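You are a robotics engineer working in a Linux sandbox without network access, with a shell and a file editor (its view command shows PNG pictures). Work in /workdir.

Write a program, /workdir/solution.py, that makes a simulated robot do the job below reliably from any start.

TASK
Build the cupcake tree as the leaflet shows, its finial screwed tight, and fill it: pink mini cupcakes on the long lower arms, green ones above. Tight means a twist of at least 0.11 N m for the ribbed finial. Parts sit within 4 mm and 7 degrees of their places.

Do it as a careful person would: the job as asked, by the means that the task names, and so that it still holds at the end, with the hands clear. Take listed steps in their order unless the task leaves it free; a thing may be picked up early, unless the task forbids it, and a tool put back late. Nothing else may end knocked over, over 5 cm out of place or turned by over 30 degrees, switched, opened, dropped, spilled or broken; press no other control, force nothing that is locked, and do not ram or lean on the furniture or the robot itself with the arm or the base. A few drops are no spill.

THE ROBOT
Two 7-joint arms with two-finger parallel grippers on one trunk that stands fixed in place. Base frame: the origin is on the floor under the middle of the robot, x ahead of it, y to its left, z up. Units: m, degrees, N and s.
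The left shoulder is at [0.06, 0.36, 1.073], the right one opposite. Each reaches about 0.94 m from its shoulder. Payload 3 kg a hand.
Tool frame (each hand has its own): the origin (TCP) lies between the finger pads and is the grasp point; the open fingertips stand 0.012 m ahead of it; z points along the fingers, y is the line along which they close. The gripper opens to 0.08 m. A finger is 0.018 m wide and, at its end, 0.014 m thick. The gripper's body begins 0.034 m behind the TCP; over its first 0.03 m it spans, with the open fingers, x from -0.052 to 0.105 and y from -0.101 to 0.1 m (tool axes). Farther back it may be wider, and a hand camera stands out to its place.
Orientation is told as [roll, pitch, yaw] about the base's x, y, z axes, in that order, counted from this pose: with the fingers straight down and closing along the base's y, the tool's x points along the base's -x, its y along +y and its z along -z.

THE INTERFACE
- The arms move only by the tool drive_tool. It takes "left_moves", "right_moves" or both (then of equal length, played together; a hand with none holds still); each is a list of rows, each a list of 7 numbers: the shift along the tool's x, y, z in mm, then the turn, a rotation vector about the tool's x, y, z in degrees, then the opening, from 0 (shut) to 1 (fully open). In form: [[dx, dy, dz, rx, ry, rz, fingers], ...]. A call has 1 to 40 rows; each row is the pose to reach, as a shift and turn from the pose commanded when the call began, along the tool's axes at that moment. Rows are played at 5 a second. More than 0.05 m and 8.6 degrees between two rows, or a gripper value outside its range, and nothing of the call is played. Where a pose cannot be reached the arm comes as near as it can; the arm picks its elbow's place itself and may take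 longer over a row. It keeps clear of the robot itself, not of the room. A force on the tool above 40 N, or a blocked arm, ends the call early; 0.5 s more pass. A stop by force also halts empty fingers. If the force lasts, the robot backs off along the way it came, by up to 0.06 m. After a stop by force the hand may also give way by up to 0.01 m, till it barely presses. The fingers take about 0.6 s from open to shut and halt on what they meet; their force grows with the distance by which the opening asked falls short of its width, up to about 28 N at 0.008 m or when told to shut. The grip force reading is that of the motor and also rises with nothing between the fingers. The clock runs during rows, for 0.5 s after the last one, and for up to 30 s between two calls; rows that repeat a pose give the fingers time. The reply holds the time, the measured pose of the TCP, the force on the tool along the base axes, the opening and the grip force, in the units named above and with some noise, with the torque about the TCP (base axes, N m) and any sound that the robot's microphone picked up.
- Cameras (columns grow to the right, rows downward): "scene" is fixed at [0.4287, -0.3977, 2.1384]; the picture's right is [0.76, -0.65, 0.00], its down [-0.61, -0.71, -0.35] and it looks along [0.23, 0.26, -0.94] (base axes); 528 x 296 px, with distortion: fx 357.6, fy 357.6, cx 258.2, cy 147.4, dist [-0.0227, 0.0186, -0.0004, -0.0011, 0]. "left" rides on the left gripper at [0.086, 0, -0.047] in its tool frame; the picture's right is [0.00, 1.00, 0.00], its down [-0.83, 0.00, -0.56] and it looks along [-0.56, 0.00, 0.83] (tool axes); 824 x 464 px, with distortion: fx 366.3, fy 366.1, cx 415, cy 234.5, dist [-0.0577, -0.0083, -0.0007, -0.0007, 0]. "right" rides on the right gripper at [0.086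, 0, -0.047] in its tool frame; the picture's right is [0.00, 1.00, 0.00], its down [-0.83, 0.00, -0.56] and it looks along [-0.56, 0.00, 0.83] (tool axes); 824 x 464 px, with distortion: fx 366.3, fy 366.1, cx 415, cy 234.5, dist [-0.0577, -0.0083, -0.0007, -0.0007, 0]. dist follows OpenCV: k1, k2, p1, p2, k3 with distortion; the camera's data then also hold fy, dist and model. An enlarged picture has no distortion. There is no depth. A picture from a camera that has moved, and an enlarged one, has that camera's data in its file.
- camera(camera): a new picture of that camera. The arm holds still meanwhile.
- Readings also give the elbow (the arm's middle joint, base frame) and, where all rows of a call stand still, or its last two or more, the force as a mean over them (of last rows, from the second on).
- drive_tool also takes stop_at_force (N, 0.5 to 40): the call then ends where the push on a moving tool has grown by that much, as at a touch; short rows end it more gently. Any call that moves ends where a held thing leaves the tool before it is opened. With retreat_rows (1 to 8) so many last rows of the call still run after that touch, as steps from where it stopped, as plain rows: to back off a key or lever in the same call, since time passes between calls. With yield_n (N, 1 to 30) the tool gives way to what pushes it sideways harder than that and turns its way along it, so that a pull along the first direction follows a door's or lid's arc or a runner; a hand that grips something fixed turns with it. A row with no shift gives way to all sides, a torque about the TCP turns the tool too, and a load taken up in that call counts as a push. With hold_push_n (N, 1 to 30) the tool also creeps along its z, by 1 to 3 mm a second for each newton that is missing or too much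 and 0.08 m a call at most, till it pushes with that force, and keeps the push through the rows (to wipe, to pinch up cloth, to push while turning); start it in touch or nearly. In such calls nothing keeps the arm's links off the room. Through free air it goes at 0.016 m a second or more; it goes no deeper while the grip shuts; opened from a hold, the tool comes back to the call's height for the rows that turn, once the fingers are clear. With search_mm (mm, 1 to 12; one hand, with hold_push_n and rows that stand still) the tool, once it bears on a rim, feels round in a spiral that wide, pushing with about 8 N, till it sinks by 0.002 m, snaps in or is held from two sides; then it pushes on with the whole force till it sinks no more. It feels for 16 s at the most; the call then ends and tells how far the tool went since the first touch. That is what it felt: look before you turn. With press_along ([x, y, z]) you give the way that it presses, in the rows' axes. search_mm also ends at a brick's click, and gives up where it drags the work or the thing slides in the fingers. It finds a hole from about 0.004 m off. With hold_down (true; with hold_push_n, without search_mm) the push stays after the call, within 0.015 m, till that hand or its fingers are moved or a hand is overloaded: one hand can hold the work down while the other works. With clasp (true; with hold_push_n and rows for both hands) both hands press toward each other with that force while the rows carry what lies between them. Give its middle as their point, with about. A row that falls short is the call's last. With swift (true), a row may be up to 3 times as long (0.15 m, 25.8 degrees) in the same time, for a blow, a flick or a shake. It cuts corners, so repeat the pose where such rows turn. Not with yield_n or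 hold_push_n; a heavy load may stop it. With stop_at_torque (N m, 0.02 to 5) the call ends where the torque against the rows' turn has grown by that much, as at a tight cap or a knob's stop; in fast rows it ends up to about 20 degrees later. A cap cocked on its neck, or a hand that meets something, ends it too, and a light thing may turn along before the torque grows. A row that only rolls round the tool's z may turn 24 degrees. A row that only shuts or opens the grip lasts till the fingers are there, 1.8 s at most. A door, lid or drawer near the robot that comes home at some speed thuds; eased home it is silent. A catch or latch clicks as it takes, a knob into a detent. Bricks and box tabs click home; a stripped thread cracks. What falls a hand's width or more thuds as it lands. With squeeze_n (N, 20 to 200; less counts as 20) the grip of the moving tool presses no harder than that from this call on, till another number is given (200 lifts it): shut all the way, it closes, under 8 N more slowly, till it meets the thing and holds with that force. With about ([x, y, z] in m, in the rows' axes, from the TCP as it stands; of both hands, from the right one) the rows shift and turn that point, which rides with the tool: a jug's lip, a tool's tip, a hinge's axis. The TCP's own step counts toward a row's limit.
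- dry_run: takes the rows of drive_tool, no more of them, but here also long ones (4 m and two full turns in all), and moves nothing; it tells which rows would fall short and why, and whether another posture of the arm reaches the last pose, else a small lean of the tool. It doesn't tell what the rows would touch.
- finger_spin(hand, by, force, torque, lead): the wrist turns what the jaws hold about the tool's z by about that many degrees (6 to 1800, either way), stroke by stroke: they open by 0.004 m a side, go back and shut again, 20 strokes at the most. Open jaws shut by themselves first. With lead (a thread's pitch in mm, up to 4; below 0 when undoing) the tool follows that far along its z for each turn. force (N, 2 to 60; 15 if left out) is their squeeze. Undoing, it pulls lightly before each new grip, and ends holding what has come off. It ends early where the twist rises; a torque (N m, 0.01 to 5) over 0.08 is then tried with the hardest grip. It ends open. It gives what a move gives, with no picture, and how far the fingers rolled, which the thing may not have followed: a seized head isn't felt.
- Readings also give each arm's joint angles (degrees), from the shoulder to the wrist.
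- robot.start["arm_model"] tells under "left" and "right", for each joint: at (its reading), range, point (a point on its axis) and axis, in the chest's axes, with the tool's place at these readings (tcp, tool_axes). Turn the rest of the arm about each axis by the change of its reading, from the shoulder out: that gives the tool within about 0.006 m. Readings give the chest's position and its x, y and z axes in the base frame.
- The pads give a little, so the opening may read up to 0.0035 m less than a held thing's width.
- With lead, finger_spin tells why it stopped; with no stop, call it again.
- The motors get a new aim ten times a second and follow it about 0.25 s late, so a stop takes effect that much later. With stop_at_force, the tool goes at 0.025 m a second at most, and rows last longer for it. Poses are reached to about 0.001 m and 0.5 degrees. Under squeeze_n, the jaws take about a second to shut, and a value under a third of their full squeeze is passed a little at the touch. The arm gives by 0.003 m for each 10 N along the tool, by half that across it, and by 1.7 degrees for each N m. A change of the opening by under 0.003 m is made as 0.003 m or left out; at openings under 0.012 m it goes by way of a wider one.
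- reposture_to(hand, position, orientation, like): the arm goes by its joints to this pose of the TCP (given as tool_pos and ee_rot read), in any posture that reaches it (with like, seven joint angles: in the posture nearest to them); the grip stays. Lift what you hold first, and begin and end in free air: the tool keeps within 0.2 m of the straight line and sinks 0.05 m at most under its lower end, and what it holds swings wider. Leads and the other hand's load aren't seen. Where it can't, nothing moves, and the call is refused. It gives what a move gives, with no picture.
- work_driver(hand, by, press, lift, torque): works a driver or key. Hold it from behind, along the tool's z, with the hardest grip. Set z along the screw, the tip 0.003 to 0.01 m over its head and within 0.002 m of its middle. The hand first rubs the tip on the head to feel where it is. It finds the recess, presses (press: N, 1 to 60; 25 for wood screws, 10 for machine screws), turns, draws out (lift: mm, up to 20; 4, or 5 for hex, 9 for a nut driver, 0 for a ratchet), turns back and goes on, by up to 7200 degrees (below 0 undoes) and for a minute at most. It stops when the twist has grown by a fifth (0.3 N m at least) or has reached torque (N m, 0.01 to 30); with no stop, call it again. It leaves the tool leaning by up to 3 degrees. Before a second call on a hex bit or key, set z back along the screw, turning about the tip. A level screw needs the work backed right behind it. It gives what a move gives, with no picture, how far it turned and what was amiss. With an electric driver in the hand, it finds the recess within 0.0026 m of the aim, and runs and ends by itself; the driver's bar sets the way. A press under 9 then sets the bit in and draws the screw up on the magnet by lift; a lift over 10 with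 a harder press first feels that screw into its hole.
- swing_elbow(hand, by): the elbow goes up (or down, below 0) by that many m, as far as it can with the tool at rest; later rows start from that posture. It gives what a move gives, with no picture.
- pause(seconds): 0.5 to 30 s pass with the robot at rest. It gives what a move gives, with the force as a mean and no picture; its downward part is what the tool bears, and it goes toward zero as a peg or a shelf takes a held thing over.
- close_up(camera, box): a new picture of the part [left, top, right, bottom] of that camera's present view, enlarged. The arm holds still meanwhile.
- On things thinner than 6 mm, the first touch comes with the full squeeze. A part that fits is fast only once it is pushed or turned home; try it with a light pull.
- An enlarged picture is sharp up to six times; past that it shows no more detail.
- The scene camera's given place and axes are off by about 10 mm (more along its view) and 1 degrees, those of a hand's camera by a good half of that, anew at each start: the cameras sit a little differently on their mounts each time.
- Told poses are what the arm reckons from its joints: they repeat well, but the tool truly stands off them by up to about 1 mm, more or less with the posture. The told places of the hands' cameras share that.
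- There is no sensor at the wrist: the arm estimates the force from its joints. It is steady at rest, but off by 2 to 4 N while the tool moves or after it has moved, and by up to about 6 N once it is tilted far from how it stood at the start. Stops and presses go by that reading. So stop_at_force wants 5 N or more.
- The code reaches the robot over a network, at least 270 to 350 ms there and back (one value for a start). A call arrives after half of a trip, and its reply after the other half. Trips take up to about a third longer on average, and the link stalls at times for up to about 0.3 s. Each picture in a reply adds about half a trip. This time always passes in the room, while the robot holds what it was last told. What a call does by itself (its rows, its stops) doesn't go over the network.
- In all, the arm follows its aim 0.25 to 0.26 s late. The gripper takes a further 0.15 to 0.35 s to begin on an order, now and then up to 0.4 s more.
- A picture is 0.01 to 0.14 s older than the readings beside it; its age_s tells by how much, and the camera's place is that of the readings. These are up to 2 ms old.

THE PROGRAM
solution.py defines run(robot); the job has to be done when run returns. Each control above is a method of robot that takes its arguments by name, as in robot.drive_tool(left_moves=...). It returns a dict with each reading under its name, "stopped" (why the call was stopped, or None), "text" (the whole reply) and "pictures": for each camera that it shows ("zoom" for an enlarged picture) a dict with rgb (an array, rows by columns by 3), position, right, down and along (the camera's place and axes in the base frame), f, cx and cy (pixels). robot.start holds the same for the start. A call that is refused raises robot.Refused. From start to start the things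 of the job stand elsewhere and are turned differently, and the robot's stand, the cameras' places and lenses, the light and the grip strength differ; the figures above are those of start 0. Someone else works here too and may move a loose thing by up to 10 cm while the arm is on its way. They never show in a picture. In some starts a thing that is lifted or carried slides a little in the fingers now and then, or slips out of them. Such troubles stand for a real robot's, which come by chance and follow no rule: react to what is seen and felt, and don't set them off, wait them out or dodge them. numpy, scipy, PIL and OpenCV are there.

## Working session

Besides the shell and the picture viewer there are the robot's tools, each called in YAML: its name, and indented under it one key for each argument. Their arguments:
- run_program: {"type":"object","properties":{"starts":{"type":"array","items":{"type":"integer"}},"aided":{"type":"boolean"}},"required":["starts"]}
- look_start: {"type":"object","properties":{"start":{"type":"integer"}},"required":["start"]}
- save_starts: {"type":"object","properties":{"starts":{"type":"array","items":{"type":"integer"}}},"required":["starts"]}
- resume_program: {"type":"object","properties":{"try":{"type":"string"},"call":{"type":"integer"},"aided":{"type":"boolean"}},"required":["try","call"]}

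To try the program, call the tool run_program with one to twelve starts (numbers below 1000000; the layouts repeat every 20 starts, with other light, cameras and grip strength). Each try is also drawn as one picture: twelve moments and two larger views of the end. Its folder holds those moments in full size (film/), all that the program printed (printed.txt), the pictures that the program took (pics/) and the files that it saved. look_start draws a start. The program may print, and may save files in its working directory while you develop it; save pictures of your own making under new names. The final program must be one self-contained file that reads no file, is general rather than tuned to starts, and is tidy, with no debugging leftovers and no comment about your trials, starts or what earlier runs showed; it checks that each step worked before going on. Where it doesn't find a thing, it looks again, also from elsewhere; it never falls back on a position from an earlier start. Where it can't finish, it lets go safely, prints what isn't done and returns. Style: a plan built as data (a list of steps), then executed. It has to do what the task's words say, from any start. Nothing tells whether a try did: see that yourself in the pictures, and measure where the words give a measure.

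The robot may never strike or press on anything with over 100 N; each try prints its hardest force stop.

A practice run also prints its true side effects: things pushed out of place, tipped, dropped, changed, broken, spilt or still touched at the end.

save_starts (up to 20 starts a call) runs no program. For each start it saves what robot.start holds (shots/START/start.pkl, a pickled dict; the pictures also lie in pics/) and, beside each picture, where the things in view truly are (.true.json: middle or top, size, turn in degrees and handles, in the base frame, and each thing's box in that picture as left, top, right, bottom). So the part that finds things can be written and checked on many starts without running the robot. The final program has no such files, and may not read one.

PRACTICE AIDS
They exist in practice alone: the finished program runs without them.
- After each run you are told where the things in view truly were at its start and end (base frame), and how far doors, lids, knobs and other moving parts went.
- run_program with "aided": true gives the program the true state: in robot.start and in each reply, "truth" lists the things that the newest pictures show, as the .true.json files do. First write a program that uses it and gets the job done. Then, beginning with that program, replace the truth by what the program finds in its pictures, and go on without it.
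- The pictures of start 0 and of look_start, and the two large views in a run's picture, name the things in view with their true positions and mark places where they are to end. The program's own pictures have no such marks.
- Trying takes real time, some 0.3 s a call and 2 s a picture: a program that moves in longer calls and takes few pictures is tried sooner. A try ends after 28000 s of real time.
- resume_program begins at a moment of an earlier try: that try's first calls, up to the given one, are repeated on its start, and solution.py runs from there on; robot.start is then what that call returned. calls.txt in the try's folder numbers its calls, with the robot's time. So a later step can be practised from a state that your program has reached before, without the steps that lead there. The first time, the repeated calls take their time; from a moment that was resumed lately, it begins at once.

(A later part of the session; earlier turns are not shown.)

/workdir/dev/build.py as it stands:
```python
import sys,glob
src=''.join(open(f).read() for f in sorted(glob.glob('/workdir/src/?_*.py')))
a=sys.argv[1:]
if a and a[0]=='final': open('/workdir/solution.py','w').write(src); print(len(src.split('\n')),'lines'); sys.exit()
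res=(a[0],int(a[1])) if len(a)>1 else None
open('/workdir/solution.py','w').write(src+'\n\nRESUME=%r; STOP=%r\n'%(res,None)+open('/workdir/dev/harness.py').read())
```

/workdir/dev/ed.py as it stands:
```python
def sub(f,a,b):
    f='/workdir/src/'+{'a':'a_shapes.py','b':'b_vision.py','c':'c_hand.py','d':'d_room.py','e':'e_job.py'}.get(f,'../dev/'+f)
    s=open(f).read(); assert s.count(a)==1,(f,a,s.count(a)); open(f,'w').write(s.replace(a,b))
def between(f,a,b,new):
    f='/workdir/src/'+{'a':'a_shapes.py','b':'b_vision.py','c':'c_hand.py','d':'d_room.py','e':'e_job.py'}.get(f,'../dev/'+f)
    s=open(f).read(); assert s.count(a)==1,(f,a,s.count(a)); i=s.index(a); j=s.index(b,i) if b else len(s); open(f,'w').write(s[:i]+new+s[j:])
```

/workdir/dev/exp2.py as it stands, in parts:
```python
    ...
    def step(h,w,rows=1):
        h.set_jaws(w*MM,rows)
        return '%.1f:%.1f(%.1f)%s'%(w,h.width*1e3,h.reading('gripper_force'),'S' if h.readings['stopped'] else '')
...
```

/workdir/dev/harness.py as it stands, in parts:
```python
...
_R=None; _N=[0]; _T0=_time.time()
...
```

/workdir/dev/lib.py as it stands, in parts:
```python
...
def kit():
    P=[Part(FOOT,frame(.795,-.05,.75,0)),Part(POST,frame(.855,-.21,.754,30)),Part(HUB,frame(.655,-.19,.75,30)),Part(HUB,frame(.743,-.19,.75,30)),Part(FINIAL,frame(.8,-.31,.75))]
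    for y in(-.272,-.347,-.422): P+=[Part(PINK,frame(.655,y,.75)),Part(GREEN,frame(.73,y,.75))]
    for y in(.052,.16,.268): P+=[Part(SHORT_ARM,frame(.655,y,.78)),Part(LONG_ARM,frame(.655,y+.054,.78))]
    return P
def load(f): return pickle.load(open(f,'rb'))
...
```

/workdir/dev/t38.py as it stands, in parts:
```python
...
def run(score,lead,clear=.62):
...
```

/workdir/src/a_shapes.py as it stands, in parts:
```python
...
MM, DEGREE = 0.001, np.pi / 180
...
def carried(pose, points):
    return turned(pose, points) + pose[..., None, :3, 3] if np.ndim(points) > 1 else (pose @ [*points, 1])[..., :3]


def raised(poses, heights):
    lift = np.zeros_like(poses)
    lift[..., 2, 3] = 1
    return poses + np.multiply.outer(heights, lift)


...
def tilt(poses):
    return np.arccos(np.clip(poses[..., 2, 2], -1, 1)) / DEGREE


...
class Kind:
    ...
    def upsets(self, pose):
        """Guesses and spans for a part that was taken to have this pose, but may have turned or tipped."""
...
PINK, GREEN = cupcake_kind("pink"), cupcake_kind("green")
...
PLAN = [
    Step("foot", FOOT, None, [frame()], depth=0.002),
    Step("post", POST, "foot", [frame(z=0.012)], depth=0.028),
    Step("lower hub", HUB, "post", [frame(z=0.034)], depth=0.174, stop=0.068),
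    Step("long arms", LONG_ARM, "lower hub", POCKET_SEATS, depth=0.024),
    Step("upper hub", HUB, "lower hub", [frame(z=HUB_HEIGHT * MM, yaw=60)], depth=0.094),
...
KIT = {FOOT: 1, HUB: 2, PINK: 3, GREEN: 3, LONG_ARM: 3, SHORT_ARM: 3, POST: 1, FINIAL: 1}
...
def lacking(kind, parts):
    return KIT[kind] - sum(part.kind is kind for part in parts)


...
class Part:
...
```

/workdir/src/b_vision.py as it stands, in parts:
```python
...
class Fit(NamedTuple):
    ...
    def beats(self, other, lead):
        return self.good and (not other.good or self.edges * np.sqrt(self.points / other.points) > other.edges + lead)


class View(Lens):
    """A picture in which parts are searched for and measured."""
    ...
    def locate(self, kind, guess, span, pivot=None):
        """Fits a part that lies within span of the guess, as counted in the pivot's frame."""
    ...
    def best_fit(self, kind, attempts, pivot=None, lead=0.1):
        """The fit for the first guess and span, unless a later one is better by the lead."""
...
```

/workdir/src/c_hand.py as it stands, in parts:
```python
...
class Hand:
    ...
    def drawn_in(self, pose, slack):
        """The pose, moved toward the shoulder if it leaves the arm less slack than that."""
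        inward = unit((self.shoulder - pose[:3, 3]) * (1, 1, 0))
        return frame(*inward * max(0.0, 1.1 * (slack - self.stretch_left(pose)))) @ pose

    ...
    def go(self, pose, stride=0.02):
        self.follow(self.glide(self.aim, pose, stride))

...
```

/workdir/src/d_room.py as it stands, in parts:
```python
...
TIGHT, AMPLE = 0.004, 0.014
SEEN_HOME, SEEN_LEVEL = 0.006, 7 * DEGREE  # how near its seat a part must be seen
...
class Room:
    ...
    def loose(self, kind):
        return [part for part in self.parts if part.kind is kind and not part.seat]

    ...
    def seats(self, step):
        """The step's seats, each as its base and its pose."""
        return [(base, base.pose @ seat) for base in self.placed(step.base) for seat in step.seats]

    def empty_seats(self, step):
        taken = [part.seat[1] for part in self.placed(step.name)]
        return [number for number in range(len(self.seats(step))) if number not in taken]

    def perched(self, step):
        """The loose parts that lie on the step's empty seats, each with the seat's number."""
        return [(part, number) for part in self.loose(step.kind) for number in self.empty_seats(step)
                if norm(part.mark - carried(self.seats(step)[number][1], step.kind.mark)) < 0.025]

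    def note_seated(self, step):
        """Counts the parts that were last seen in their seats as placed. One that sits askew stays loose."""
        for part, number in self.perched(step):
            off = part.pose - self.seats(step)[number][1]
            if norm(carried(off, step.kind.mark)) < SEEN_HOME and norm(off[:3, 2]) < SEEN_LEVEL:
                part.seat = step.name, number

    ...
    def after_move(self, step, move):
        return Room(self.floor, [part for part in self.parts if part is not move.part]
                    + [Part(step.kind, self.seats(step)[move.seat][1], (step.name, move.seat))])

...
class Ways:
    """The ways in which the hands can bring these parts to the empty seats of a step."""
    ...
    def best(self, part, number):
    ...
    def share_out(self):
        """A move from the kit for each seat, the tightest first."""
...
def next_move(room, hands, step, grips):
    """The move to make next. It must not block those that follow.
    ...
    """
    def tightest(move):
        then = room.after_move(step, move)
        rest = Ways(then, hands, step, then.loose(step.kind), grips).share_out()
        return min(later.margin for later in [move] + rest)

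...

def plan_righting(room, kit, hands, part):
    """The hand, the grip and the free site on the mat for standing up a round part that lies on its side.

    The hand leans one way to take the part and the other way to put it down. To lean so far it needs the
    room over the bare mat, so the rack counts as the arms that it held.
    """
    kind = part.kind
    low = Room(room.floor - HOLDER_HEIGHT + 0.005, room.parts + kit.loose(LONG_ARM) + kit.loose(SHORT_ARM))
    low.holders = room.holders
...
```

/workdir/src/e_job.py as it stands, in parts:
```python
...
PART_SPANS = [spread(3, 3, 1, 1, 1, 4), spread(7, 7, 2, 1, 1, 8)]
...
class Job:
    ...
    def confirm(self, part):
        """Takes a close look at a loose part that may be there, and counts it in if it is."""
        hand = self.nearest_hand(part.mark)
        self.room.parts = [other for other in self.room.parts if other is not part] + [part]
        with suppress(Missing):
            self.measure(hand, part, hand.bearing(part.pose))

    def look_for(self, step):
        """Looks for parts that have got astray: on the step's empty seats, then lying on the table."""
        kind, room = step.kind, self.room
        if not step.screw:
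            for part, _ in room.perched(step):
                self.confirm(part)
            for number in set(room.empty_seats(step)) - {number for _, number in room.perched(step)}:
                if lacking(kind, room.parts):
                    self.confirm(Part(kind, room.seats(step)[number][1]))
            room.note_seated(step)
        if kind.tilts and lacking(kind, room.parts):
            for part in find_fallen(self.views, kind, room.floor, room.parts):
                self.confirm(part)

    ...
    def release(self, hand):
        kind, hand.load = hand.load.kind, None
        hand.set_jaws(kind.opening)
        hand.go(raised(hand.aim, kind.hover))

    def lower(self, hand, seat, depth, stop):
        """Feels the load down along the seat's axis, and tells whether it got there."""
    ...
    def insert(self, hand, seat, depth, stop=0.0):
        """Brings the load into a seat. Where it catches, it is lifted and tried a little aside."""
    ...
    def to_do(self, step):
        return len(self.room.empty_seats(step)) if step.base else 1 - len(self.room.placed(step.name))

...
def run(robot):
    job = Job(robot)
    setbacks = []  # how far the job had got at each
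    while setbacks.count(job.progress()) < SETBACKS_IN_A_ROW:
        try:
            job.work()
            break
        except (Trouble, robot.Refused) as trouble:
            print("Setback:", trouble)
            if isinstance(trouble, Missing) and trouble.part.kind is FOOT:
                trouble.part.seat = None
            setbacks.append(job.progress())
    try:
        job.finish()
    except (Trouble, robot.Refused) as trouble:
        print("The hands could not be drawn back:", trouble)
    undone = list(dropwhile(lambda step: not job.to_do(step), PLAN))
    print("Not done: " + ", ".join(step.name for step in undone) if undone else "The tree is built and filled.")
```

```bash
cd /workdir; cat dev/t38.py; echo ------; cat dev/t35.py; echo -----; cat dev/askew.py; echo ----; cat dev/harness.py; ls runs/047*/ | head -30; cat dev/ed.py
```

```text
from lib import *
R=load('/tmp/fits.pk')
def err(p,t): return norm(carried(p,np.array([0,0,.0243]))-t['centre'])*1e3+abs(tilt(p)-t['tilt'])/2.5
try: D=load('/tmp/feat.pk')
except Exception:
    D=[]
    FR=np.vstack([ring(17.5,28),ring(14,37),ring(8,44),ring(3,49)])*MM; PA=np.vstack([ring(22.3,22.5,24),ring(16.3,0,24)])*MM; SP=np.vstack([ring(21,25,24),ring(21,22,24)])*MM
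    for f,t,F in R:
        d=load(f); k=PINK if 'pink' in f else GREEN; v=View(d['pic'],d['fix'],d['white']); rows=[]
        fm=v.masks[k.name.split()[0]][::4,::4]
        for p,e,c in F:
            lab=np.zeros(fm.shape,np.uint8); order=[(PA,2),(SP,3),(FR,1)]
            if carried(inv(p),v.pose[:3,3])[2]<.024: order=order[::-1]
            for P,l in order: cv2.fillConvexPoly(lab,cv2.convexHull((v.project(carried(p,P))/4).clip(-999,999).astype(np.int32)),l)
            near=cv2.dilate(lab,np.ones((15,15)))>0
            wrong=((lab==1)!=fm)&near
            rows.append((err(p,t),e,c,len(v.showing(k.edges,p)),v.colour_scores(k,p).prod(),wrong.sum()/max(1,(lab>0).sum()),(v.masks['mat'][::4,::4]&(lab>0)).sum()/max(1,(lab>0).sum())))
        D.append(np.array(rows))
    pickle.dump(D,open('/tmp/feat.pk','wb'))
def run(score,lead,clear=.62):
    bad=[];E=[]
    for (f,t,F),a in zip(R,D):
        s=score(a); good=(a[:,1]>.35)&(a[:,2]>.5); b=0
        if not(good[0] and a[0,1]>=clear and tilt(F[0][0])<40):
            for i in range(1,len(a)):
                if good[i] and(not good[b] or s[i]>s[b]+lead): b=i
        E.append(a[b,0])
    E=np.array(E); return (E>6).sum(),(E>10).sum(),(E>20).sum(),(E[81:]>3).sum()
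print('oracle',[sum(a[:,0].min()>x for a in D) for x in(6,10,20)])
for lead in(.1,.05):
  print('lead',lead)
  print('edges',run(lambda a:a[:,1],lead))
  for w in(.3,.5,1): print('count',w,run(lambda a:a[:,1]*(a[:,3]/100)**w,lead))
  for w in(.3,.6,1): print('colprod',w,run(lambda a:a[:,1]+w*a[:,4],lead))
  for w in(1,2,4): print('render',w,run(lambda a:a[:,1]-w*(a[:,5]+a[:,6]),lead), 'count',run(lambda a:a[:,1]*(a[:,3]/100)**.5-w*(a[:,5]+a[:,6]),lead))
------
from lib import *
import sys
from multiprocessing import Pool
exec(sys.argv[1]) if len(sys.argv)>1 else None
def cases():
    out=[]
    for f in sorted(glob.glob('../runs/03[0-8]*/*[kn].pkl')+glob.glob('../runs/046*/*[kn].pkl')):
        if not('pink' in f or 'green' in f): continue
        d=load(f)
        if d['pivot'] is not None or d['pic']['f']<500: continue
        k=PINK if 'pink' in f else GREEN; c=carried(d['guess'],np.array([0,0,.0243]))
        T=[t for t in d['truth'] if k.name.split()[0]+' mini' in t['name'] and norm(c-t['centre'])<.028]
        if T: out.append((f,min(T,key=lambda t:norm(c-t['centre']))))
    return out
def one(a):
    f,t=a; d=load(f); k=PINK if 'pink' in f else GREEN; v=View(d['pic'],d['fix'],d['white']); t0=time.process_time()
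    x=v.best_fit(k,[(d['guess'],s) for s in PART_SPANS]+k.upsets(d['guess']))
    return f[8:-4],t['tilt'],tilt(x.pose),norm(carried(x.pose,np.array([0,0,.0243]))-t['centre'])*1e3,x.edges,x.good,time.process_time()-t0
if __name__=='__main__':
    try: C=load('/tmp/cases.pk')
    except Exception: C=cases(); pickle.dump(C,open('/tmp/cases.pk','wb'))
    hard=[c for c in C if c[1]['tilt']>6]; easy=[c for c in C if c[1]['tilt']<=6][::3]
    with Pool(2) as p: R=p.map(one,hard+easy,1)
    bad=[r for r in R if abs(r[1]-r[2])>(12 if r[1]>6 else 5) or r[3]>5 or not r[5]]
    print(len(hard),len(easy),'bad',len(bad),'cpu %.1f'%np.mean([r[6] for r in R]))
    for r in bad: print('  %s true %d fit %.0f err %.1f e%.2f %s'%r[:6])
    print('easy edges',np.quantile([r[4] for r in R if r[1]<=6],[0,.1,.5,.9]),'hard ok',np.quantile([r[4] for r in R if r[1]>6 and r not in bad],[0,.1,.5,.9]))
-----

# fault injection: a cupcake is let go beside the middle of its cup
_g=np.random.default_rng(SEED); _ins=Job.insert
def _i(job,h,seat,depth,stop=0.0):
    if h.load.kind.soft and depth!=HOLDER_DEPTH and getattr(job,'askew',0)!=job.progress():
        job.askew=job.progress(); job.carry(h,seat,depth,stop); job.measure_grip(h)
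        off=_g.uniform(*OFF)*_g.choice([-1,1]); top=seat@frame(z=depth+.012)@h.grip
        h.go(top@frame(x=off)); print('Note askew #%d %.0f'%(_R.n,off*1e3)); return
    _ins(job,h,seat,depth,stop)
Job.insert=_i
----
"""dev tail: logs fits, keeps pictures and job states. Appended to the source by dev/build.py"""
import pickle as _pk, os as _os, time as _time, traceback as _tb
np.set_printoptions(precision=2,suppress=True,linewidth=200)
_KINDS={k.name:k for k in KIT}
class _P(_pk.Pickler):
    def persistent_id(s,o):
        if isinstance(o,Kind): return ('kind',o.name)
        if isinstance(o,_Robot): return ('robot',)
        if isinstance(o,type) and o in(Hand,Room,Part,Job): return ('class',o.__name__)
class _U(_pk.Unpickler):
    def persistent_load(s,p): return _KINDS[p[1]] if p[0]=='kind' else _R if p[0]=='robot' else globals()[p[1]]
_R=None; _N=[0]; _T0=_time.time()
TRUE={'foot':('cupcake tree foot',(0,0,.02)),'post':('six-sided post',(0,0,.104)),'hub':('arm hub',(0,0,.04)),'long arm':('long cup arm',(.055,0,-.0017)),'short arm':('short cup arm',(.035,0,-.0017)),
 'pink cupcake':('pink mini cupcake',(0,0,.0243)),'green cupcake':('green mini cupcake',(0,0,.0243)),'finial':('finial',(0,0,.018))}
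class _Robot:
    def __init__(s,r,n=0): s.r=r; s.start=r.start; s.Refused=r.Refused; s.n=n; s.truth=[]; s.seen=[]; s.pic=None; s.t=0; s.lastread=n
    def __getattr__(s,name):
        def f(**k):
            r=getattr(s.r,name)(**k); s.n+=1
            if isinstance(r.get('truth'),list):
                s.truth=r['truth']
                if r.get('pictures'):
                    new=[t for t in s.truth if not any(t['name']==o['name'] and norm(np.subtract(t['centre'],o['centre']))<0.006 for o in s.seen)]
                    if new and s.n>6: print('  #%d truth new:'%s.n,[(t['name'],t['centre'],t['yaw'],t['tilt']) for t in new if t['centre'][2]<0.8 or t['tilt']>3]) if any(t['centre'][2]<0.8 or t['tilt']>3 for t in new) else None
                    s.seen+=new
            if r.get('pictures'): s.pic=list(r['pictures'].values())[0]
            if 'left_tool_pos' in r: s.t=r['time_s']; s.lastread=s.n
            if r['stopped'] or name=='finger_spin':
                h='left' if 'left_moves' in k or k.get('hand')=='left' else 'right'
                print('  #%d %s F'%(s.n,name),r[h+'_force'],'w',r[h+'_gripper_width'],' | '.join(l for l in r['text'].split('\n') if not l.startswith(('left','right','chest','time_s','truth')))[:300 if name=='finger_spin' else 110])
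            elif 'sound' in r['text'] or 'hear' in r['text']: print('  #%d'%s.n,[l for l in r['text'].split('\n') if 'sound' in l or 'hear' in l])
            return r
        return f
def _err(kind,pose):
    name,c=TRUE[kind.name]; c=carried(pose,np.array(c)); T=[t for t in _R.truth if name in t['name']]
    if not T: return ''
    t=min(T,key=lambda t:norm(c-t['centre']))
    return 'err %s yaw %.1f (true tilt %s)'%((c-t['centre'])*1000,wrapped(heading(pose)-t['yaw']-0,60 if kind.name in('foot','post') else kind.symmetry),t['tilt'])
_locate=View.locate; _search=View.search; _quiet=[0]
def _s(s,*a,**k):
    _quiet[0]+=1
    try: return _search(s,*a,**k)
    finally: _quiet[0]-=1
def _l(s,kind,guess,span,pivot=None):
    f=_locate(s,kind,guess,span,pivot)
    if not _quiet[0]: _log(s,kind,guess,span,pivot,f)
    return f
_bf=View.best_fit
def _b(s,kind,attempts,pivot=None,**k):
    _quiet[0]+=1
    try: f=_bf(s,kind,attempts,pivot,**k)
    finally: _quiet[0]-=1
    _log(s,kind,*attempts[0],pivot,f); return f
View.best_fit=_b
def _log(s,kind,guess,span,pivot,f):
    if 1:
        name='%03d_%s'%(_R.n,kind.name.split()[0]); name+='x'*len([x for x in _os.listdir('.') if x.startswith(name) and x.endswith('jpg')]); d=inv(pivot if pivot is not None else guess@frame(*kind.mark)); d=step_of(d@f.pose@inv(guess)@inv(d))/spread(1,1,1,1,1,1)
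        print('  #%d %s%s e%.2f c%.2f moved'%(_R.n,kind.name,' held' if pivot is not None else '',f.edges,f.colours),d.round(1),_err(kind,f.pose),'' if f.good else 'BAD')
        im=np.clip(s.image,0,255).astype(np.uint8); e=kind.edges[kind.edges[:,2]>=kind.sunk-1e-6]
        e=s.showing(e,f.pose); px,ac=s.trace(e,f.pose)
        if len(px):
            t,ok=s.nearest_edges(px,ac,3); tol=max(1.0,0.25*MM*s.scale(carried(f.pose,kind.mark)))
            for p,q,o in zip(px,t,ok):
                if abs(p).max()<2000: cv2.circle(im,(int(p[0]*16),int(p[1]*16)),20,(0,255,0) if o>.3 and norm(p-q)<tol else (255,0,0),-1,cv2.LINE_AA,4)
        cv2.imwrite(name+'.jpg',im[...,::-1])
        _pk.dump(dict(pic=_R.pic,fix=inv(s.told)@s.pose,white=s.white,kind=kind.name,guess=guess,span=span,pivot=pivot,truth=_R.truth,fit=f.pose),open(name+'.pkl','wb'))
_shows=View.shows
def _sh(s,*a,**k):
    _quiet[0]+=1
    try: return _shows(s,*a,**k)
    finally: _quiet[0]-=1
View.locate=_l; View.search=_s; View.shows=_sh
_vinit=View.__init__
def _vi(s,p,fix,white): _vinit(s,p,fix,white); s.white=white
View.__init__=_vi
def _wrap(cls,name,before=None,after=None):
    f=getattr(cls,name)
    def g(s,*a,**k):
        if before: before(s,*a,**k)
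        r=f(s,*a,**k)
        if after: after(s,r,*a,**k)
        return r
    setattr(cls,name,g)
def _state(job,step):
    print('== %s call %d t %.0f'%(step.name,_R.lastread,_R.t),flush=True)
    v,job.views=job.views,[]; _P(open('state%d.pk'%_R.lastread,'wb')).dump(job); job.views=v
_wrap(Job,'place_next',_state); _wrap(Job,'place_foot',_state)
def _stock(job,r,*a,**k):
    print('  survey floor %.4f'%(job.room.floor or 0),len(job.room.parts),[(p.kind.name[:3],*(p.pose[:3,3]*1000).round().astype(int).tolist(),round(heading(p.pose))) for p in job.room.parts if not p.seat])
_wrap(Job,'survey',None,_stock)
_wrap(Job,'calibrate',None,lambda j,r,h,t:print('  fix',h.side,step_of(h.fix)/spread(1,1,1,1,1,1),'target',t.mark*1000,'floor %.4f'%r))
_wrap(Job,'pick',lambda j,h,p,g,*a,**k:print('  pick',h.side,p.kind.name,p.pose[:3,3]*1000,'yaw %.0f lean %.0f'%(heading(p.pose@g),-np.degrees(np.arcsin(g[2,0])))),lambda j,r,h,*a,**k:print('  holds w %.4f f %s'%(h.width,h.reading('gripper_force')),'J',h.reading('joint angles').round()))
_wrap(Hand,'feel',None,lambda h,r,pose,force:print('  #%d feel %d N'%(_R.n,force),r,'off',(h.pose[:3,3]-pose[:3,3])*1000,'F',h.reading('force'),'J7 %.0f model %.0f'%(h.reading('joint angles')[6],h.roll(h.pose)-45)))
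_wrap(Hand,'holds_load',None,lambda h,r:print('  #%d holds_load'%_R.n,r))
_wrap(Job,'stand_up',lambda j,p:print('Note stand_up #%d'%_R.n,p.kind.name,(p.mark*1000).round(),'tilt %.0f heading %.0f'%(tilt(p.pose),heading(p.pose))),lambda j,r,p:print('Note stood #%d'%_R.n,(p.mark*1000).round(),'tilt %.0f'%tilt(p.pose)))
_ff=find_fallen
def find_fallen(*a):
    r=_ff(*a); print('  find_fallen',[((p.mark*1000).round(),tilt(p.pose).round()) for p in r]); return r
_pinch=Hand.pinch; _sj=Hand.set_jaws
def _pn(h,width):
    rec=[]
    def sj(s,w,rows=3): w0=s.width; _sj(s,w,rows); rec.append('%.1f>%.1f:%.1f(%.1f)%s'%(w0*1e3,w*1e3,s.width*1e3,s.reading('gripper_force'),'S' if s.readings['stopped'] else ''))
    Hand.set_jaws=sj
    try: _pinch(h,width)
    finally: Hand.set_jaws=_sj
    print('  #%d pinch'%_R.n,*rec)
Hand.pinch=_pn
_fo=Hand.follow
def _f(h,poses):
    j0=h.reading('joint angles'); p0=h.pose
    try: _fo(h,poses)
    except Trouble:
        d=lambda p:'%s hd %.0f tilt %.0f roll %.0f'%((p[:3,3]*1000).round(),heading(p),tilt(p),h.roll(p))
        print('  #%d follow failed: from'%_R.n,d(p0),j0,'to',d(poses[-1]),'at',d(h.pose),h.reading('joint angles'),len(poses),[l[:200] for l in h.readings['text'].split('\n') if not l.startswith(('left','right','chest','time_s','truth'))]); raise
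Hand.follow=_f
_adj=adjust_camera
def adjust_camera(s,p):
    r=_adj(s,p); print('     misfit %.2f'%(r[2]*1000),step_of(r[0])/spread(1,1,1,1,1,1)); return r
_run=run; _Job=Job
def run(robot):
    global _R,Job
    _R=_Robot(robot,RESUME[1] if RESUME else 0)
    if RESUME:
        job=_U(open('/workdir/runs/%s/state%d.pk'%RESUME,'rb')).load(); _sv=_Job.survey; job.views=[]
        def _once(s,*a,**k): _Job.survey=_sv
        _Job.survey=_once
        _Job.__init__=lambda s,r:s.__dict__.update(job.__dict__)
    if STOP: del PLAN[STOP:]
    import sys; out=sys.stdout; sys.stdout=open('log.txt','w',buffering=1)
    try: _run(_R)
    except Exception: print(_tb.format_exc()[-900:])
    sys.stdout=out; print(''.join(l[:200].rstrip()+'\n' for l in open('log.txt') if l.startswith(('Setback','Not','Trace')) or 'Error' in l)[:1400],end='')
    print('calls',_R.n,'time',_R.t,'cpu %.0f wall %.0f'%(_time.process_time(),_time.time()-_T0))
1000_pink.jpg
1000_pink.pkl
1003_pink.jpg
1003_pink.pkl
1008_pink.jpg
1008_pink.pkl
1011_long.jpg
1011_long.pkl
1014_pink.jpg
1014_pink.pkl
1023_pink.jpg
1023_pink.pkl
1026_pink.jpg
1026_pink.pkl
1031_pink.jpg
1031_pink.pkl
1033_long.jpg
1033_long.pkl
1035_pink.jpg
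1035_pink.pkl
1044_pink.jpg
1044_pink.pkl
1047_pink.jpg
1047_pink.pkl
1054_pink.jpg
1054_pink.pkl
1057_long.jpg
1057_long.pkl
1060_pink.jpg
1060_pink.pkl
def sub(f,a,b):
    f='/workdir/src/'+{'a':'a_shapes.py','b':'b_vision.py','c':'c_hand.py','d':'d_room.py','e':'e_job.py'}.get(f,'../dev/'+f)
    s=open(f).read(); assert s.count(a)==1,(f,a,s.count(a)); open(f,'w').write(s.replace(a,b))
def between(f,a,b,new):
    f='/workdir/src/'+{'a':'a_shapes.py','b':'b_vision.py','c':'c_hand.py','d':'d_room.py','e':'e_job.py'}.get(f,'../dev/'+f)
    s=open(f).read(); assert s.count(a)==1,(f,a,s.count(a)); i=s.index(a); j=s.index(b,i) if b else len(s); open(f,'w').write(s[:i]+new+s[j:])
```

```bash
cd /workdir; grep -v "^ *$" runs/047*/log.txt | cut -c1-220 | head -120
```

```text
== pink cupcakes call 342 t 0
  #345 truth new: [('cupcake tree foot', [0.751, -0.05, 0.77], -45.0, 0), ('pink mini cupcake', [0.655, -0.347, 0.774], -90.0, 0), ('green mini cupcake', [0.73, -0.272, 0.774], -90.0, 0), ('green mini cupcake', [0.73, -0
  #345 long arm e0.95 c1.00 moved [ 0.  -2.8  0.1 -0.6  0.4 -2. ] err [0.77 0.27 0.49] yaw 0.4 (true tilt 1) 
  pick left pink cupcake [641.19 -76.08 885.95] yaw 3 lean 0
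  #347 pink cupcake e0.67 c1.00 moved [-0.8  0.7  0.4  0.   0.1  0.5] err [-0.52 -0.07 -0.35] yaw -2.2 (true tilt 1) 
  #350 feel 6 N False off [-0.41 -0.1  -0.61] F [-2.6  0.8  2.6] J7 18 model 41
  #352 drive_tool F [-2.5, 0.8, 2.6] w 0.043 stopped in row 1 (left hand): the held thing left the tool; the commanded pose is now the measured one
  #352 pinch 55.9>45.5:45.8(0.1) 45.8>43.5:43.0(0.6)S
  holds w 0.0430 f 0.6 J [-104.  -56.  119.   77.   47.   74.   19.]
  #354 pink cupcake held e0.81 c1.00 moved [-0.3 -0.1 -1.3  0.  -2.5  0. ] err [-0.45  0.01 -0.91] yaw -2.3 (true tilt 1) 
  #356 pink cupcake held e0.82 c1.00 moved [-0.2 -0.2 -0.7  0.   0.1 -0. ] err [-0.42  0.77 -0.7 ] yaw 2.4 (true tilt 1) 
Note askew #357 -6
  #360 truth new: [('pink mini cupcake', [0.782, 0.056, 0.915], -170.0, 20)]
  #360 pink cupcake e0.66 c0.72 moved [14.6  1.4 16.3  3.4  5.5 -2. ] err [ 3.59 16.47 10.86] yaw 1.3 (true tilt 20) 
  #361 pink cupcake e0.67 c0.72 moved [ 0.  -0.   0.1  0.1  0.1 -0.3] err [ 3.61 16.49 10.98] yaw 1.0 (true tilt 20) 
== pink cupcakes call 359 t 865
  pick left pink cupcake [783.47  70.12 901.89] yaw -109 lean 16
  #363 pink cupcake e0.57 c0.72 moved [ 0.2 -2.7 -0.2 -0.2  0.5  0.9] err [ 6.2  15.82 10.62] yaw 1.9 (true tilt 20) 
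  #367 feel 6 N False off [-0.03 -0.13 -0.66] F [-0.6  2.4  1.2] J7 -96 model -87
  #369 pinch 55.9>45.5:46.0(0.0) 46.0>43.7:43.0(0.0)
  holds w 0.0430 f 0.0 J [-140.  -67.  131.   36.   36.   90.  -95.]
  #371 pink cupcake held e0.56 c0.68 moved [-11.7  -0.4 -25.1   0.4  -2.1   0.3] err [ 9.49 30.96 42.37] yaw 2.1 (true tilt 20) 
Setback: the pink cupcake has slid too far in the left hand
  #377 holds_load False
  #379 follow failed: from [788.  72. 982.] hd -108 tilt 9 roll -42 [-139.9  -67.2  130.5   36.2   35.7   89.4  -94.7] to [ 788.   72. 1037.] hd -108 tilt 9 roll -41 at [ 776.   76. 1036.] hd -108 tilt 9 roll -42 [-138.3
Setback: the left hand did not get where it should: out of reach
  survey floor 0.7497 17 [('pin', 654, -349, 749, -125), ('gre', 727, -422, 751, -180), ('gre', 728, -347, 751, -157), ('gre', 731, -274, 749, 2), ('pin', 910, -67, 750, 9)]
== pink cupcakes call 382 t 911
  #386 long arm e0.95 c1.00 moved [-0.1  0.2 -0.   0.1  0.1  0.2] err [-0.4   0.35 -0.1 ] yaw 0.4 (true tilt 1) 
  pick right pink cupcake [ 827.41 -129.55  885.93] yaw 134 lean 8
  #389 pink cupcake e0.78 c1.00 moved [-0.1 -0.1 -0.3  0.   0.3 -0.3] err [-0.26  1.14 -0.03] yaw 0.6 (true tilt 1) 
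  #393 feel 6 N False off [ 0.19 -0.63 -0.37] F [-0.8  0.3  0.6] J7 -108 model -117
  #395 pinch 55.9>45.5:46.0(0.0) 46.0>43.7:43.2(0.7)
  holds w 0.0432 f 0.6 J [   9.   59.   20.   46.  -23.   76. -109.]
  #397 pink cupcake held e0.77 c0.74 moved [-0.2  0.2 -1.1 -0.  -1.7  0. ] err [-0.29 -0.04 -1.64] yaw 0.7 (true tilt 1) 
  #400 pink cupcake held e0.90 c0.74 moved [-0.2  0.3 -1.2 -0.1 -1.9  0. ] err [-1.49  0.42 -1.79] yaw 0.6 (true tilt 1) 
Note askew #401 -9
  #404 pink cupcake e0.74 c1.00 moved [  1.5   0.    5.7 -27.5 -13.8 151.2] err [-1.61  0.39 -0.03] yaw 1.1 (true tilt 22) 
  #405 pink cupcake e0.71 c1.00 moved [ 0.1  0.   0.1 -0.3  0.  -0.2] err [-1.52  0.42  0.02] yaw 1.0 (true tilt 22) 
== pink cupcakes call 403 t 950
  pick right pink cupcake [632.62 -80.58 892.37] yaw 22 lean -8
  #407 pink cupcake e0.76 c1.00 moved [-0.3  0.1 -0.1 -0.   0.  -0.1] err [-1.3   0.28 -0.15] yaw 0.4 (true tilt 22) 
  #412 feel 6 N False off [0.48 0.39 1.15] F [-1.2  0.   1.9] J7 8 model 4
  #414 drive_tool F [-1.0, 0.8, 0.3] w 0.0426 stopped in row 1 (right hand): the held thing left the tool; the commanded pose is now the measured one
  #414 pinch 56.1>45.5:45.3(0.0) 45.3>43.0:42.6(0.9)S
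  holds w 0.0423 f 0.9 J [19. 31.  9. 87. -6. 76.  8.]
  #416 pink cupcake held e0.93 c0.77 moved [-0.   0.3 -0.1  0.  -3.1 -0. ] err [-1.7  -0.   -0.32] yaw 0.1 (true tilt 22) 
  #418 pink cupcake held e0.91 c0.77 moved [ 0.   0.3 -0.1 -0.1 -2.7  0. ] err [-1.64 -0.49 -0.45] yaw 1.4 (true tilt 1) 
  #420 feel 6 N False off [ 0.17 -0.12  0.04] F [-2.3 -0.6  2.9] J7 -3 model -7
  #423 pink cupcake e0.78 c1.00 moved [-0.4  0.3  0.9  0.2 -0.3 -0.4] err [-0.71  0.53 -0.75] yaw 1.9 (true tilt 1) 
== pink cupcakes call 422 t 980
  #425 long arm e0.77 c1.00 moved [-0.1  0.1  0.   0.1 -0.1 -0.5] err [-0.12  0.73  0.08] yaw 0.5 (true tilt 1) 
  pick right pink cupcake [642.64 -76.27 885.96] yaw 23 lean 8
  #427 pink cupcake e0.77 c1.00 moved [ 0.1 -0.2  0.2 -0.1  0.2  0.3] err [-0.85  0.68 -0.57] yaw 2.3 (true tilt 1) 
  #430 feel 6 N False off [-0.11  0.13  0.66] F [-0.9  0.1  1.9] J7 6 model 3
  #432 drive_tool F [-0.9, 0.2, 1.9] w 0.0426 stopped in row 1 (right hand): the held thing left the tool; the commanded pose is now the measured one
  #432 pinch 56.4>45.5:45.3(0.1) 45.3>43.0:42.6(0.8)S
  holds w 0.0426 f 0.8 J [18. 27.  9. 95. -4. 65.  5.]
  #434 pink cupcake held e0.92 c0.76 moved [-0.2  0.3 -1.5 -0.2 -2.2 -0. ] err [-0.65  0.73 -1.9 ] yaw 2.2 (true tilt 1) 
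  #437 pink cupcake held e0.85 c0.76 moved [-0.2  0.2 -0.8 -0.1  0.1 -0. ] err [-0.08  0.54 -0.48] yaw 2.4 (true tilt 1) 
  #439 feel 6 N False off [ 0.13 -0.7   0.37] F [-0.6  0.3  0.5] J7 -108 model -117
  #442 pink cupcake e0.76 c1.00 moved [ 0.5 -0.5  0.5 -0.1  0.2 -0.2] err [-0.5   0.11  0.12] yaw 2.3 (true tilt 1) 
== pink cupcakes call 441 t 1015
  #445 long arm e0.94 c1.00 moved [ 0.1 -0.2 -0.1  0.1  0.   0. ] err [-0.48  0.46 -0.15] yaw -0.6 (true tilt 1) 
  pick right pink cupcake [ 827.08 -130.52  885.82] yaw 133 lean 8
  #448 pink cupcake e0.79 c1.00 moved [ 0.1  0.1  0.1 -0.1 -0.  -0.2] err [-0.36  0.12  0.26] yaw 2.1 (true tilt 1) 
  #451 feel 6 N False off [ 0.   -0.01 -0.77] F [ 0.  -0.2  2.2] J7 -108 model -117
  #453 drive_tool F [-0.1, -0.1, 2.2] w 0.0428 stopped in row 1 (right hand): the held thing left the tool; the commanded pose is now the measured one
  #453 pinch 55.7>45.5:45.5(0.0) 45.5>43.2:42.8(0.3)S
  holds w 0.0428 f 1.0 J [  10.   59.   17.   45.  -22.   76. -109.]
  #455 pink cupcake held e0.72 c0.70 moved [-0.3  0.1 -1.1 -0.  -2.2 -0. ] err [-0.28  0.14 -1.46] yaw 1.0 (true tilt 1) 
  #458 pink cupcake held e0.75 c0.70 moved [-0.3  0.1 -1.1 -0.  -2.4 -0. ] err [-1.27  0.35 -0.8 ] yaw 1.2 (true tilt 1) 
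  #462 feel 6 N False off [-0.14 -0.16  0.13] F [-1.4 -0.8  1.8] J7 9 model 8
  #465 pink cupcake e0.72 c1.00 moved [-0.4  0.4  0.8 -0.1 -0.1  0.4] err [-0.83  0.66 -0.94] yaw 1.7 (true tilt 1) 
== pink cupcakes call 464 t 1056
  #467 long arm e0.76 c1.00 moved [ 0.  -0.2 -0.1  0.  -0.   0. ] err [-0.25  0.61 -0.02] yaw 0.5 (true tilt 1) 
  pick right pink cupcake [642.62 -76.05 885.77] yaw 19 lean 8
  #469 pink cupcake e0.79 c1.00 moved [ 0.1  0.1  0.3 -0.  -0.   0.3] err [-0.94  0.53 -0.69] yaw 2.0 (true tilt 1) 
  #472 feel 6 N False off [-0.12 -0.02 -0.22] F [-0.2  0.1  3.6] J7 9 model 7
  #474 pinch 55.7>45.5:45.8(0.1) 45.8>43.5:43.0(1.0)
  holds w 0.0430 f 0.3 J [19. 27.  8. 96. -2. 64.  8.]
  #476 pink cupcake held e0.82 c0.76 moved [-0.3  0.  -1.4 -0.1 -2.2 -0. ] err [-1.67 -0.14 -1.67] yaw 2.0 (true tilt 1) 
  #479 pink cupcake held e0.90 c0.76 moved [-0.3 -0.1 -1.4 -0.1 -2.  -0. ] err [-0.02  0.7  -1.16] yaw 1.4 (true tilt 2) 
  #481 feel 6 N False off [0.17 0.14 0.19] F [-0.5 -0.1  1.1] J7 -106 model -116
  #484 pink cupcake e0.76 c1.00 moved [-0.2  0.4  0.6 -0.2  0.1 -0.5] err [-0.43  0.13  0.05] yaw 1.0 (true tilt 1) 
== pink cupcakes call 483 t 1090
  #487 long arm e0.94 c1.00 moved [0.1 0.1 0.1 0.  0.  0. ] err [-0.52  0.38 -0.09] yaw -0.6 (true tilt 1) 
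  pick right pink cupcake [ 827.15 -129.57  885.75] yaw 133 lean 8
  #490 pink cupcake e0.78 c1.00 moved [ 0.2 -0.   0.1 -0.1  0.1 -0. ] err [-0.33  0.    0.14] yaw 1.0 (true tilt 1) 
  #495 feel 6 N False off [-0.23  0.41  0.45] F [-0.6  0.8  1.5] J7 -108 model -116
  #497 pinch 55.9>45.5:46.0(0.1) 46.0>43.7:43.0(1.0)
  holds w 0.0430 f 0.2 J [  11.   59.   16.   44.  -21.   76. -109.]
  #499 pink cupcake held e0.71 c0.74 moved [-0.1 -0.2 -0.4 -0.  -0.1 -0. ] err [-0.39  0.65 -0.12] yaw 0.9 (true tilt 1) 
  #502 pink cupcake held e0.72 c0.72 moved [-0.2  0.1 -1.  -0.  -2.2 -0. ] err [-1.23  0.   -1.43] yaw 1.5 (true tilt 2) 
  #506 feel 6 N False off [0.23 0.1  0.24] F [-0.3 -0.9  1.4] J7 8 model 7
  #509 pink cupcake e0.75 c1.00 moved [-0.5  0.1  0.7  0.1 -0.1  0.2] err [-0.78  0.89 -0.98] yaw 1.6 (true tilt 1) 
== pink cupcakes call 508 t 1134
  #511 long arm e0.75 c1.00 moved [ 0.2  0.1  0.1  0.  -0.   0.5] err [-0.23  0.41  0.05] yaw 1.0 (true tilt 1) 
  pick right pink cupcake [642.68 -75.89 885.73] yaw 19 lean 8
  #513 pink cupcake e0.77 c1.00 moved [ 0.   0.1  0.3  0.1 -0.1  0.7] err [-0.78  0.75 -0.72] yaw 2.2 (true tilt 1) 
  #516 feel 6 N False off [ 0.02 -0.14  0.21] F [-1.3 -0.4  1.5] J7 8 model 7
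  #518 pinch 55.9>45.5:46.0(0.0) 46.0>43.7:43.2(1.1)
  holds w 0.0430 f 0.4 J [20. 27.  7. 95. -3. 65.  8.]
  #520 pink cupcake held e0.69 c0.76 moved [-0.3  0.  -1.3 -0.  -2.2 -0. ] err [-1.46 -0.06 -1.34] yaw 2.2 (true tilt 1) 
  #523 pink cupcake held e0.74 c0.76 moved [-0.2 -0.1 -1.4 -0.  -2.  -0. ] err [ 0.06  0.19 -1.42] yaw 1.8 (true tilt 1) 
  #526 feel 6 N False off [-0.31  0.68  1.01] F [-0.9 -0.1  0.6] J7 -107 model -117
  #529 pink cupcake e0.77 c1.00 moved [ 0.4  0.4  0.6 -0.2  0.1 -0.3] err [0.12 0.69 0.11] yaw 1.7 (true tilt 1) 
== pink cupcakes call 528 t 1170
  #532 long arm e0.94 c1.00 moved [-0.1 -0.1  0.1 -0.1  0.   0. ] err [-0.41  0.53  0.05] yaw -0.6 (true tilt 1) 
  pick right pink cupcake [ 827.7  -130.02  885.82] yaw 134 lean 8
  #535 pink cupcake e0.79 c1.00 moved [-0.2 -0.1  0.2 -0.1  0.1 -0.1] err [-0.1   0.78  0.27] yaw 1.6 (true tilt 1) 
  #538 feel 6 N False off [-0.27  0.23  0.22] F [-0.8  0.3  0.8] J7 -108 model -117
  #540 drive_tool F [-0.7, 0.2, 1.0] w 0.0423 stopped in row 1 (right hand): the held thing left the tool; the commanded pose is now the measured one
  #540 pinch 56.1>45.5:45.1(0.1) 45.1>42.8:42.3(0.8)S
  holds w 0.0423 f 0.9 J [  11.   59.   16.   45.  -21.   76. -110.]
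  #542 pink cupcake held e0.92 c0.72 moved [-0.3 -0.  -1.5 -0.1 -2.2 -0. ] err [-0.4   0.3  -1.58] yaw 1.5 (true tilt 1) 
  #545 pink cupcake held e0.92 c0.72 moved [-0.2  0.  -1.6 -0.1 -2.4 -0. ] err [-0.96  0.   -1.72] yaw 1.3 (true tilt 1) 
  #549 feel 6 N False off [-0.39  0.09 -0.24] F [0.2 0.  2. ] J7 8 model 8
  #552 pink cupcake e0.73 c1.00 moved [ 0.5 -0.2  0.6 -0.1 -0.2  0.5] err [-0.81  0.04 -1.01] yaw 1.9 (true tilt 1) 
== pink cupcakes call 551 t 1211
```

```bash
cd /workdir/dev; cp -r ../src ../old/src_047; cat > /tmp/e1.py <<'E'
import sys; sys.path.insert(0,'/workdir/dev')
from ed import *
sub('b','''        return self.good and (not other.good or self.edges * np.sqrt(self.points / other.points) > other.edges + lead)
''','''        if not (self.good and other.good):
            return self.good
        return self.edges * np.sqrt(self.points / other.points) * self.colours / other.colours > other.edges + lead
''')
between('d','''    def tightest(move):''','''def plan_righting''','''    def later(move):
        then = room.after_move(step, move)
        return [other.margin for other in Ways(then, hands, step, then.loose(step.kind), grips).share_out()]

    placed = room.placed(step.name) if step.kind.soft else []
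    ways = Ways(room, hands, step, room.loose(step.kind) + placed, grips)
    if room.perched(step):
        return ways.best(*room.perched(step)[0])
    plan = ways.share_out()
    if not step.kind.soft:
        return max(plan, key=lambda move: min([move.margin] + later(move)))
    if plan[-1].margin > TIGHT:
        return next(move for move in plan if move.margin > TIGHT)
    relays = [ways.best(part, plan[0].seat) for part in placed]
    return max(plan[-1:] + relays,
               key=lambda move: min(move.margin, max(later(move))) - MM if move.part.seat else move.margin)


''')
between('e','''    def look_for(self, step):''','''        if kind.tilts and lacking''','''    def look_for(self, step):
        """Looks for parts that have got astray: where they were seen, on the empty seats, then lying on the table."""
        kind, room = step.kind, self.room
        for part in room.loose(kind):
            if all(norm(part.mark - stocked.mark) > SEEN_HOME for stocked in self.kit.loose(kind)):
                self.confirm(part)
        if not step.screw:
            for number in set(room.empty_seats(step)) - {number for _, number in room.perched(step)}:
                if lacking(kind, room.parts):
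                    self.confirm(Part(kind, room.seats(step)[number][1]))
            room.note_seated(step)
''')
sub('e','''        hand.go(raised(hand.aim, kind.hover))

    def lower''','''        hand.go(hand.drawn_in(raised(hand.aim, kind.hover), -0.005))

    def lower''')
E
python3 /tmp/e1.py; cat >> t38.py <<'E'
print('now',run(lambda a:a[:,1]*(a[:,3]/100)**.5,.1),'col',run(lambda a:a[:,1]*a[:,2]*(a[:,3]/100)**.5,.1))
E
ls /tmp/fits.pk /tmp/feat.pk; python3 t38.py | tail -1; cat lib.py
```

```text
/tmp/feat.pk
/tmp/fits.pk
now (np.int64(17), np.int64(8), np.int64(5), np.int64(0)) col (np.int64(17), np.int64(8), np.int64(5), np.int64(0))
import sys,glob,pickle,time
def source(parts='abcdef'):
    return ''.join(open(f).read() for f in sorted(glob.glob('/workdir/src/?_*.py')) if f.split('/')[-1][0] in parts)
exec(compile(source('abcdef'),'solution','exec'))
np.set_printoptions(precision=2,suppress=True,linewidth=170)
def overlay(v,kind,pose,im=None,edges=None):
    im=np.clip(v.image,0,255).astype(np.uint8).copy() if im is None else im
    e=kind.edges[kind.edges[:,2]>=kind.sunk-1e-6] if edges is None else edges
    e=v.showing(e,pose); px,ac=v.trace(e,pose); t,ok=v.nearest_edges(px,ac,3)
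    tol=max(1.0,0.25*MM*v.scale(carried(pose,kind.mark)))
    for p,q,o in zip(px,t,ok):
        if abs(p).max()<2000: cv2.circle(im,(int(p[0]*16),int(p[1]*16)),18,(0,255,0) if o>0.3 and norm(p-q)<tol else (255,0,0),-1,cv2.LINE_AA,4)
    return im
def kit():
    P=[Part(FOOT,frame(.795,-.05,.75,0)),Part(POST,frame(.855,-.21,.754,30)),Part(HUB,frame(.655,-.19,.75,30)),Part(HUB,frame(.743,-.19,.75,30)),Part(FINIAL,frame(.8,-.31,.75))]
    for y in(-.272,-.347,-.422): P+=[Part(PINK,frame(.655,y,.75)),Part(GREEN,frame(.73,y,.75))]
    for y in(.052,.16,.268): P+=[Part(SHORT_ARM,frame(.655,y,.78)),Part(LONG_ARM,frame(.655,y+.054,.78))]
    return P
def load(f): return pickle.load(open(f,'rb'))
def classes(v):
    C=dict(mat=(60,80,140),pale=(255,255,255),pink=(255,0,255),green=(0,255,0),wood=(120,70,30),paper=(255,0,0),brass=(255,220,0))
    im=np.zeros(v.image.shape,np.uint8)
    for k,m in v.masks.items(): im[m]=C[k]
    return im
def picture(f):
    import json
    p=json.load(open(f[:-4]+'.json')); p['rgb']=cv2.imread(f)[...,::-1].copy(); return p
```

```bash
cd /workdir/dev; cat > t39.py <<'E'
from lib import *
for n in (360,361,363):
    d=load(glob.glob('../runs/047*/%d_pink.pkl'%n)[0]); k=PINK; v=View(d['pic'],d['fix'],d['white'])
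    c=carried(d['guess'],np.array([0,0,.0243])); t=min([t for t in d['truth'] if 'pink mini' in t['name']],key=lambda t:norm(c-t['centre']))
    A=[(d['guess'],s) for s in PART_SPANS]+k.upsets(d['guess'])
    F=[v.locate(k,*a) for a in A]
    def e(x): return norm(carried(x.pose,np.array([0,0,.0243]))-t['centre'])*1e3
    F.sort(key=lambda x:-x.edges*x.colours*np.sqrt(x.points)*x.good)
    print(n,[('%.0f'%e(x),'t%.0f'%tilt(x.pose),'e%.2f c%.2f n%d'%(x.edges,x.colours,x.points)) for x in F[:5]])
    x=min(F,key=e); print('   nearest',e(x),tilt(x.pose),x[1:])
    x=v.best_fit(k,A); print('   best',e(x),tilt(x.pose),x[1:])
E
python3 t39.py
```

```text
360 [('3', 't26', 'e0.71 c1.00 n76'), ('3', 't26', 'e0.69 c1.00 n77'), ('4', 't27', 'e0.68 c1.00 n78'), ('3', 't26', 'e0.67 c1.00 n76'), ('4', 't25', 'e0.61 c1.00 n78')]
   nearest 2.972716016615445 25.66818561832618 (np.float64(0.7112205906918174), np.float64(1.0), np.int64(76))
   best 3.7472559728288317 26.826699428102746 (np.float64(0.7059881748297275), np.float64(1.0), np.int64(78))
361 [('16', 't27', 'e0.58 c1.00 n76'), ('15', 't24', 'e0.55 c1.00 n77'), ('16', 't27', 'e0.54 c1.00 n76'), ('16', 't27', 'e0.54 c1.00 n76'), ('24', 't21', 'e0.75 c0.64 n89')]
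   nearest 3.277137996967888 65.75299975770238 (np.float64(0.28391137234000274), np.float64(0.4341666666666667), np.int64(86))
   best 20.139523845064616 7.551408978767761 (np.float64(0.6712387084960938), np.float64(0.7170833333333334), np.int64(85))
363 [('9', 't23', 'e0.60 c1.00 n77'), ('14', 't21', 'e0.56 c1.00 n77'), ('16', 't26', 'e0.55 c1.00 n76'), ('10', 't25', 'e0.57 c0.96 n78'), ('14', 't27', 'e0.50 c1.00 n77')]
   nearest 6.550143452814772 95.24987240815584 (np.float64(0.37591334025065104), np.float64(0.7575000000000001), np.int64(75))
   best 8.523803941051941 23.335578745922973 (np.float64(0.5584415584415584), np.float64(1.0), np.int64(77))
```

```bash
cd /workdir/dev; cat > /tmp/e2.py <<'E'
import sys; sys.path.insert(0,'/workdir/dev')
from ed import *
sub('e','''        except (Trouble, robot.Refused) as trouble:
            print("Setback:", trouble)''','''        except Exception as trouble:  # whatever it was, the work begins anew with empty hands and a fresh look
            print("Setback:", trouble)''')
sub('e','''    except (Trouble, robot.Refused) as trouble:
        print("The hands''','''    except Exception as trouble:
        print("The hands''')
sub('harness.py','''_run=run; _Job=Job''','''def _traced(name):
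    f=getattr(Job,name)
    def g(s):
        try: f(s)
        except (Trouble,_R.Refused): raise
        except Exception: print(_tb.format_exc()[-900:]); raise
    setattr(Job,name,g)
_traced('work'); _traced('finish')
_run=run; _Job=Job''')
E
python3 /tmp/e2.py; cat > t40.py <<'E'
from lib import *
import pickle
K={k.name:k for k in KIT}
class U(pickle.Unpickler):
    def persistent_load(s,p): return K[p[1]] if p[0]=='kind' else None if p[0]=='robot' else globals()[p[1]]
for f in sorted(glob.glob('../runs/042_start3[02]/state*.pk'),key=lambda f:(f.split('/')[2],int(f.split('state')[1][:-3])))+['../runs/'+d.split('/')[-1]+'/state382.pk' for d in glob.glob('../runs/047*')]:
    j=U(open(f,'rb')).load(); step=next(s for s in PLAN if j.to_do(s))
    if not step.kind.soft: continue
    t=time.time(); m=next_move(j.room,j.hands,step,step.kind.grips)
    print(f[8:],step.name,'%.1f'%(m.margin*1e3),m.hand.side,m.part.seat,m.seat,(m.part.mark*1e3).round(),'%.1fs'%(time.time()-t))
E
python3 t40.py; grep -h "pick.*cupcake" ../runs/042_start30/log.txt; (time python3 t35.py) 2>&1 | tail -25
```

```text
042_start30/state245.pk pink cupcakes 7.0 right None 2 [ 655. -350.  775.] 0.9s
042_start30/state271.pk pink cupcakes 9.2 right None 1 [ 655. -423.  775.] 0.7s
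042_start30/state292.pk pink cupcakes 8.7 left ('pink cupcakes', 1) 0 [647. -97. 911.] 1.2s
042_start30/state314.pk pink cupcakes 9.1 right None 1 [ 655. -273.  776.] 0.6s
042_start30/state336.pk green cupcakes 6.6 right None 2 [ 729. -348.  775.] 0.4s
042_start30/state357.pk green cupcakes 9.5 right None 1 [ 731. -274.  775.] 0.3s
042_start30/state377.pk green cupcakes 9.5 right None 0 [ 729. -423.  776.] 0.2s
042_start32/state254.pk pink cupcakes 7.1 right None 1 [ 655. -350.  775.] 0.9s
042_start32/state277.pk pink cupcakes 9.1 right None 0 [ 654. -273.  775.] 0.7s
042_start32/state299.pk pink cupcakes 8.7 left ('pink cupcakes', 0) 2 [645. -96. 911.] 1.1s
042_start32/state319.pk pink cupcakes 9.1 right None 0 [ 654. -423.  774.] 0.6s
042_start32/state340.pk green cupcakes 6.6 right None 1 [ 732. -275.  774.] 0.4s
042_start32/state361.pk green cupcakes 9.5 right None 0 [ 729. -424.  774.] 0.3s
042_start32/state381.pk green cupcakes 9.5 right None 2 [ 729. -348.  775.] 0.3s
047_start17/state382.pk pink cupcakes -12.1 right None 1 [ 654. -349.  773.] 1.5s
  pick right pink cupcake [ 655.44 -350.    751.04] yaw 134 lean 15
  pick right pink cupcake [ 654.7  -422.85  751.17] yaw 5 lean 0
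  pick left pink cupcake [647.69 -97.21 887.18] yaw 9 lean 0
  pick right pink cupcake [ 654.51 -273.47  751.96] yaw 13 lean 0
  pick right green cupcake [ 729.33 -348.09  751.37] yaw 175 lean 15
  pick right green cupcake [ 731.52 -274.19  751.45] yaw 56 lean 0
  pick right green cupcake [ 728.79 -422.62  752.33] yaw 39 lean 0
81 31 bad 12 cpu 4.2
  036_start17/558_green true 74 fit 70 err 5.3 e0.76 True
  036_start17/560_green true 74 fit 25 err 12.4 e0.83 True
  038_start17/427_pink true 107 fit 128 err 26.0 e0.58 True
  038_start17/429_pink true 107 fit 28 err 18.9 e0.40 True
  038_start17/430_pink true 107 fit 26 err 27.5 e0.45 True
  046_start17/399_pink true 17 fit 29 err 2.7 e0.84 True
  046_start17/441_green true 38 fit 35 err 14.0 e0.67 True
  046_start17/442_green true 38 fit 68 err 10.7 e0.83 True
  046_start17/444_green true 38 fit 38 err 8.3 e0.81 True
  046_start17/480_green true 44 fit 32 err 8.5 e0.72 True
  046_start17/481_green true 44 fit 65 err 7.3 e0.79 True
  046_start17/596_green true 39 fit 32 err 5.3 e0.65 True
easy edges [0.68 0.69 0.73 0.78] hard ok [0.58 0.64 0.79 0.92]

real	4m7.906s
user	8m3.314s
sys	0m3.197s
```

```bash
cd /workdir; python3 dev/build.py; cp -r src old/src_048
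```

```text
(no output)
```

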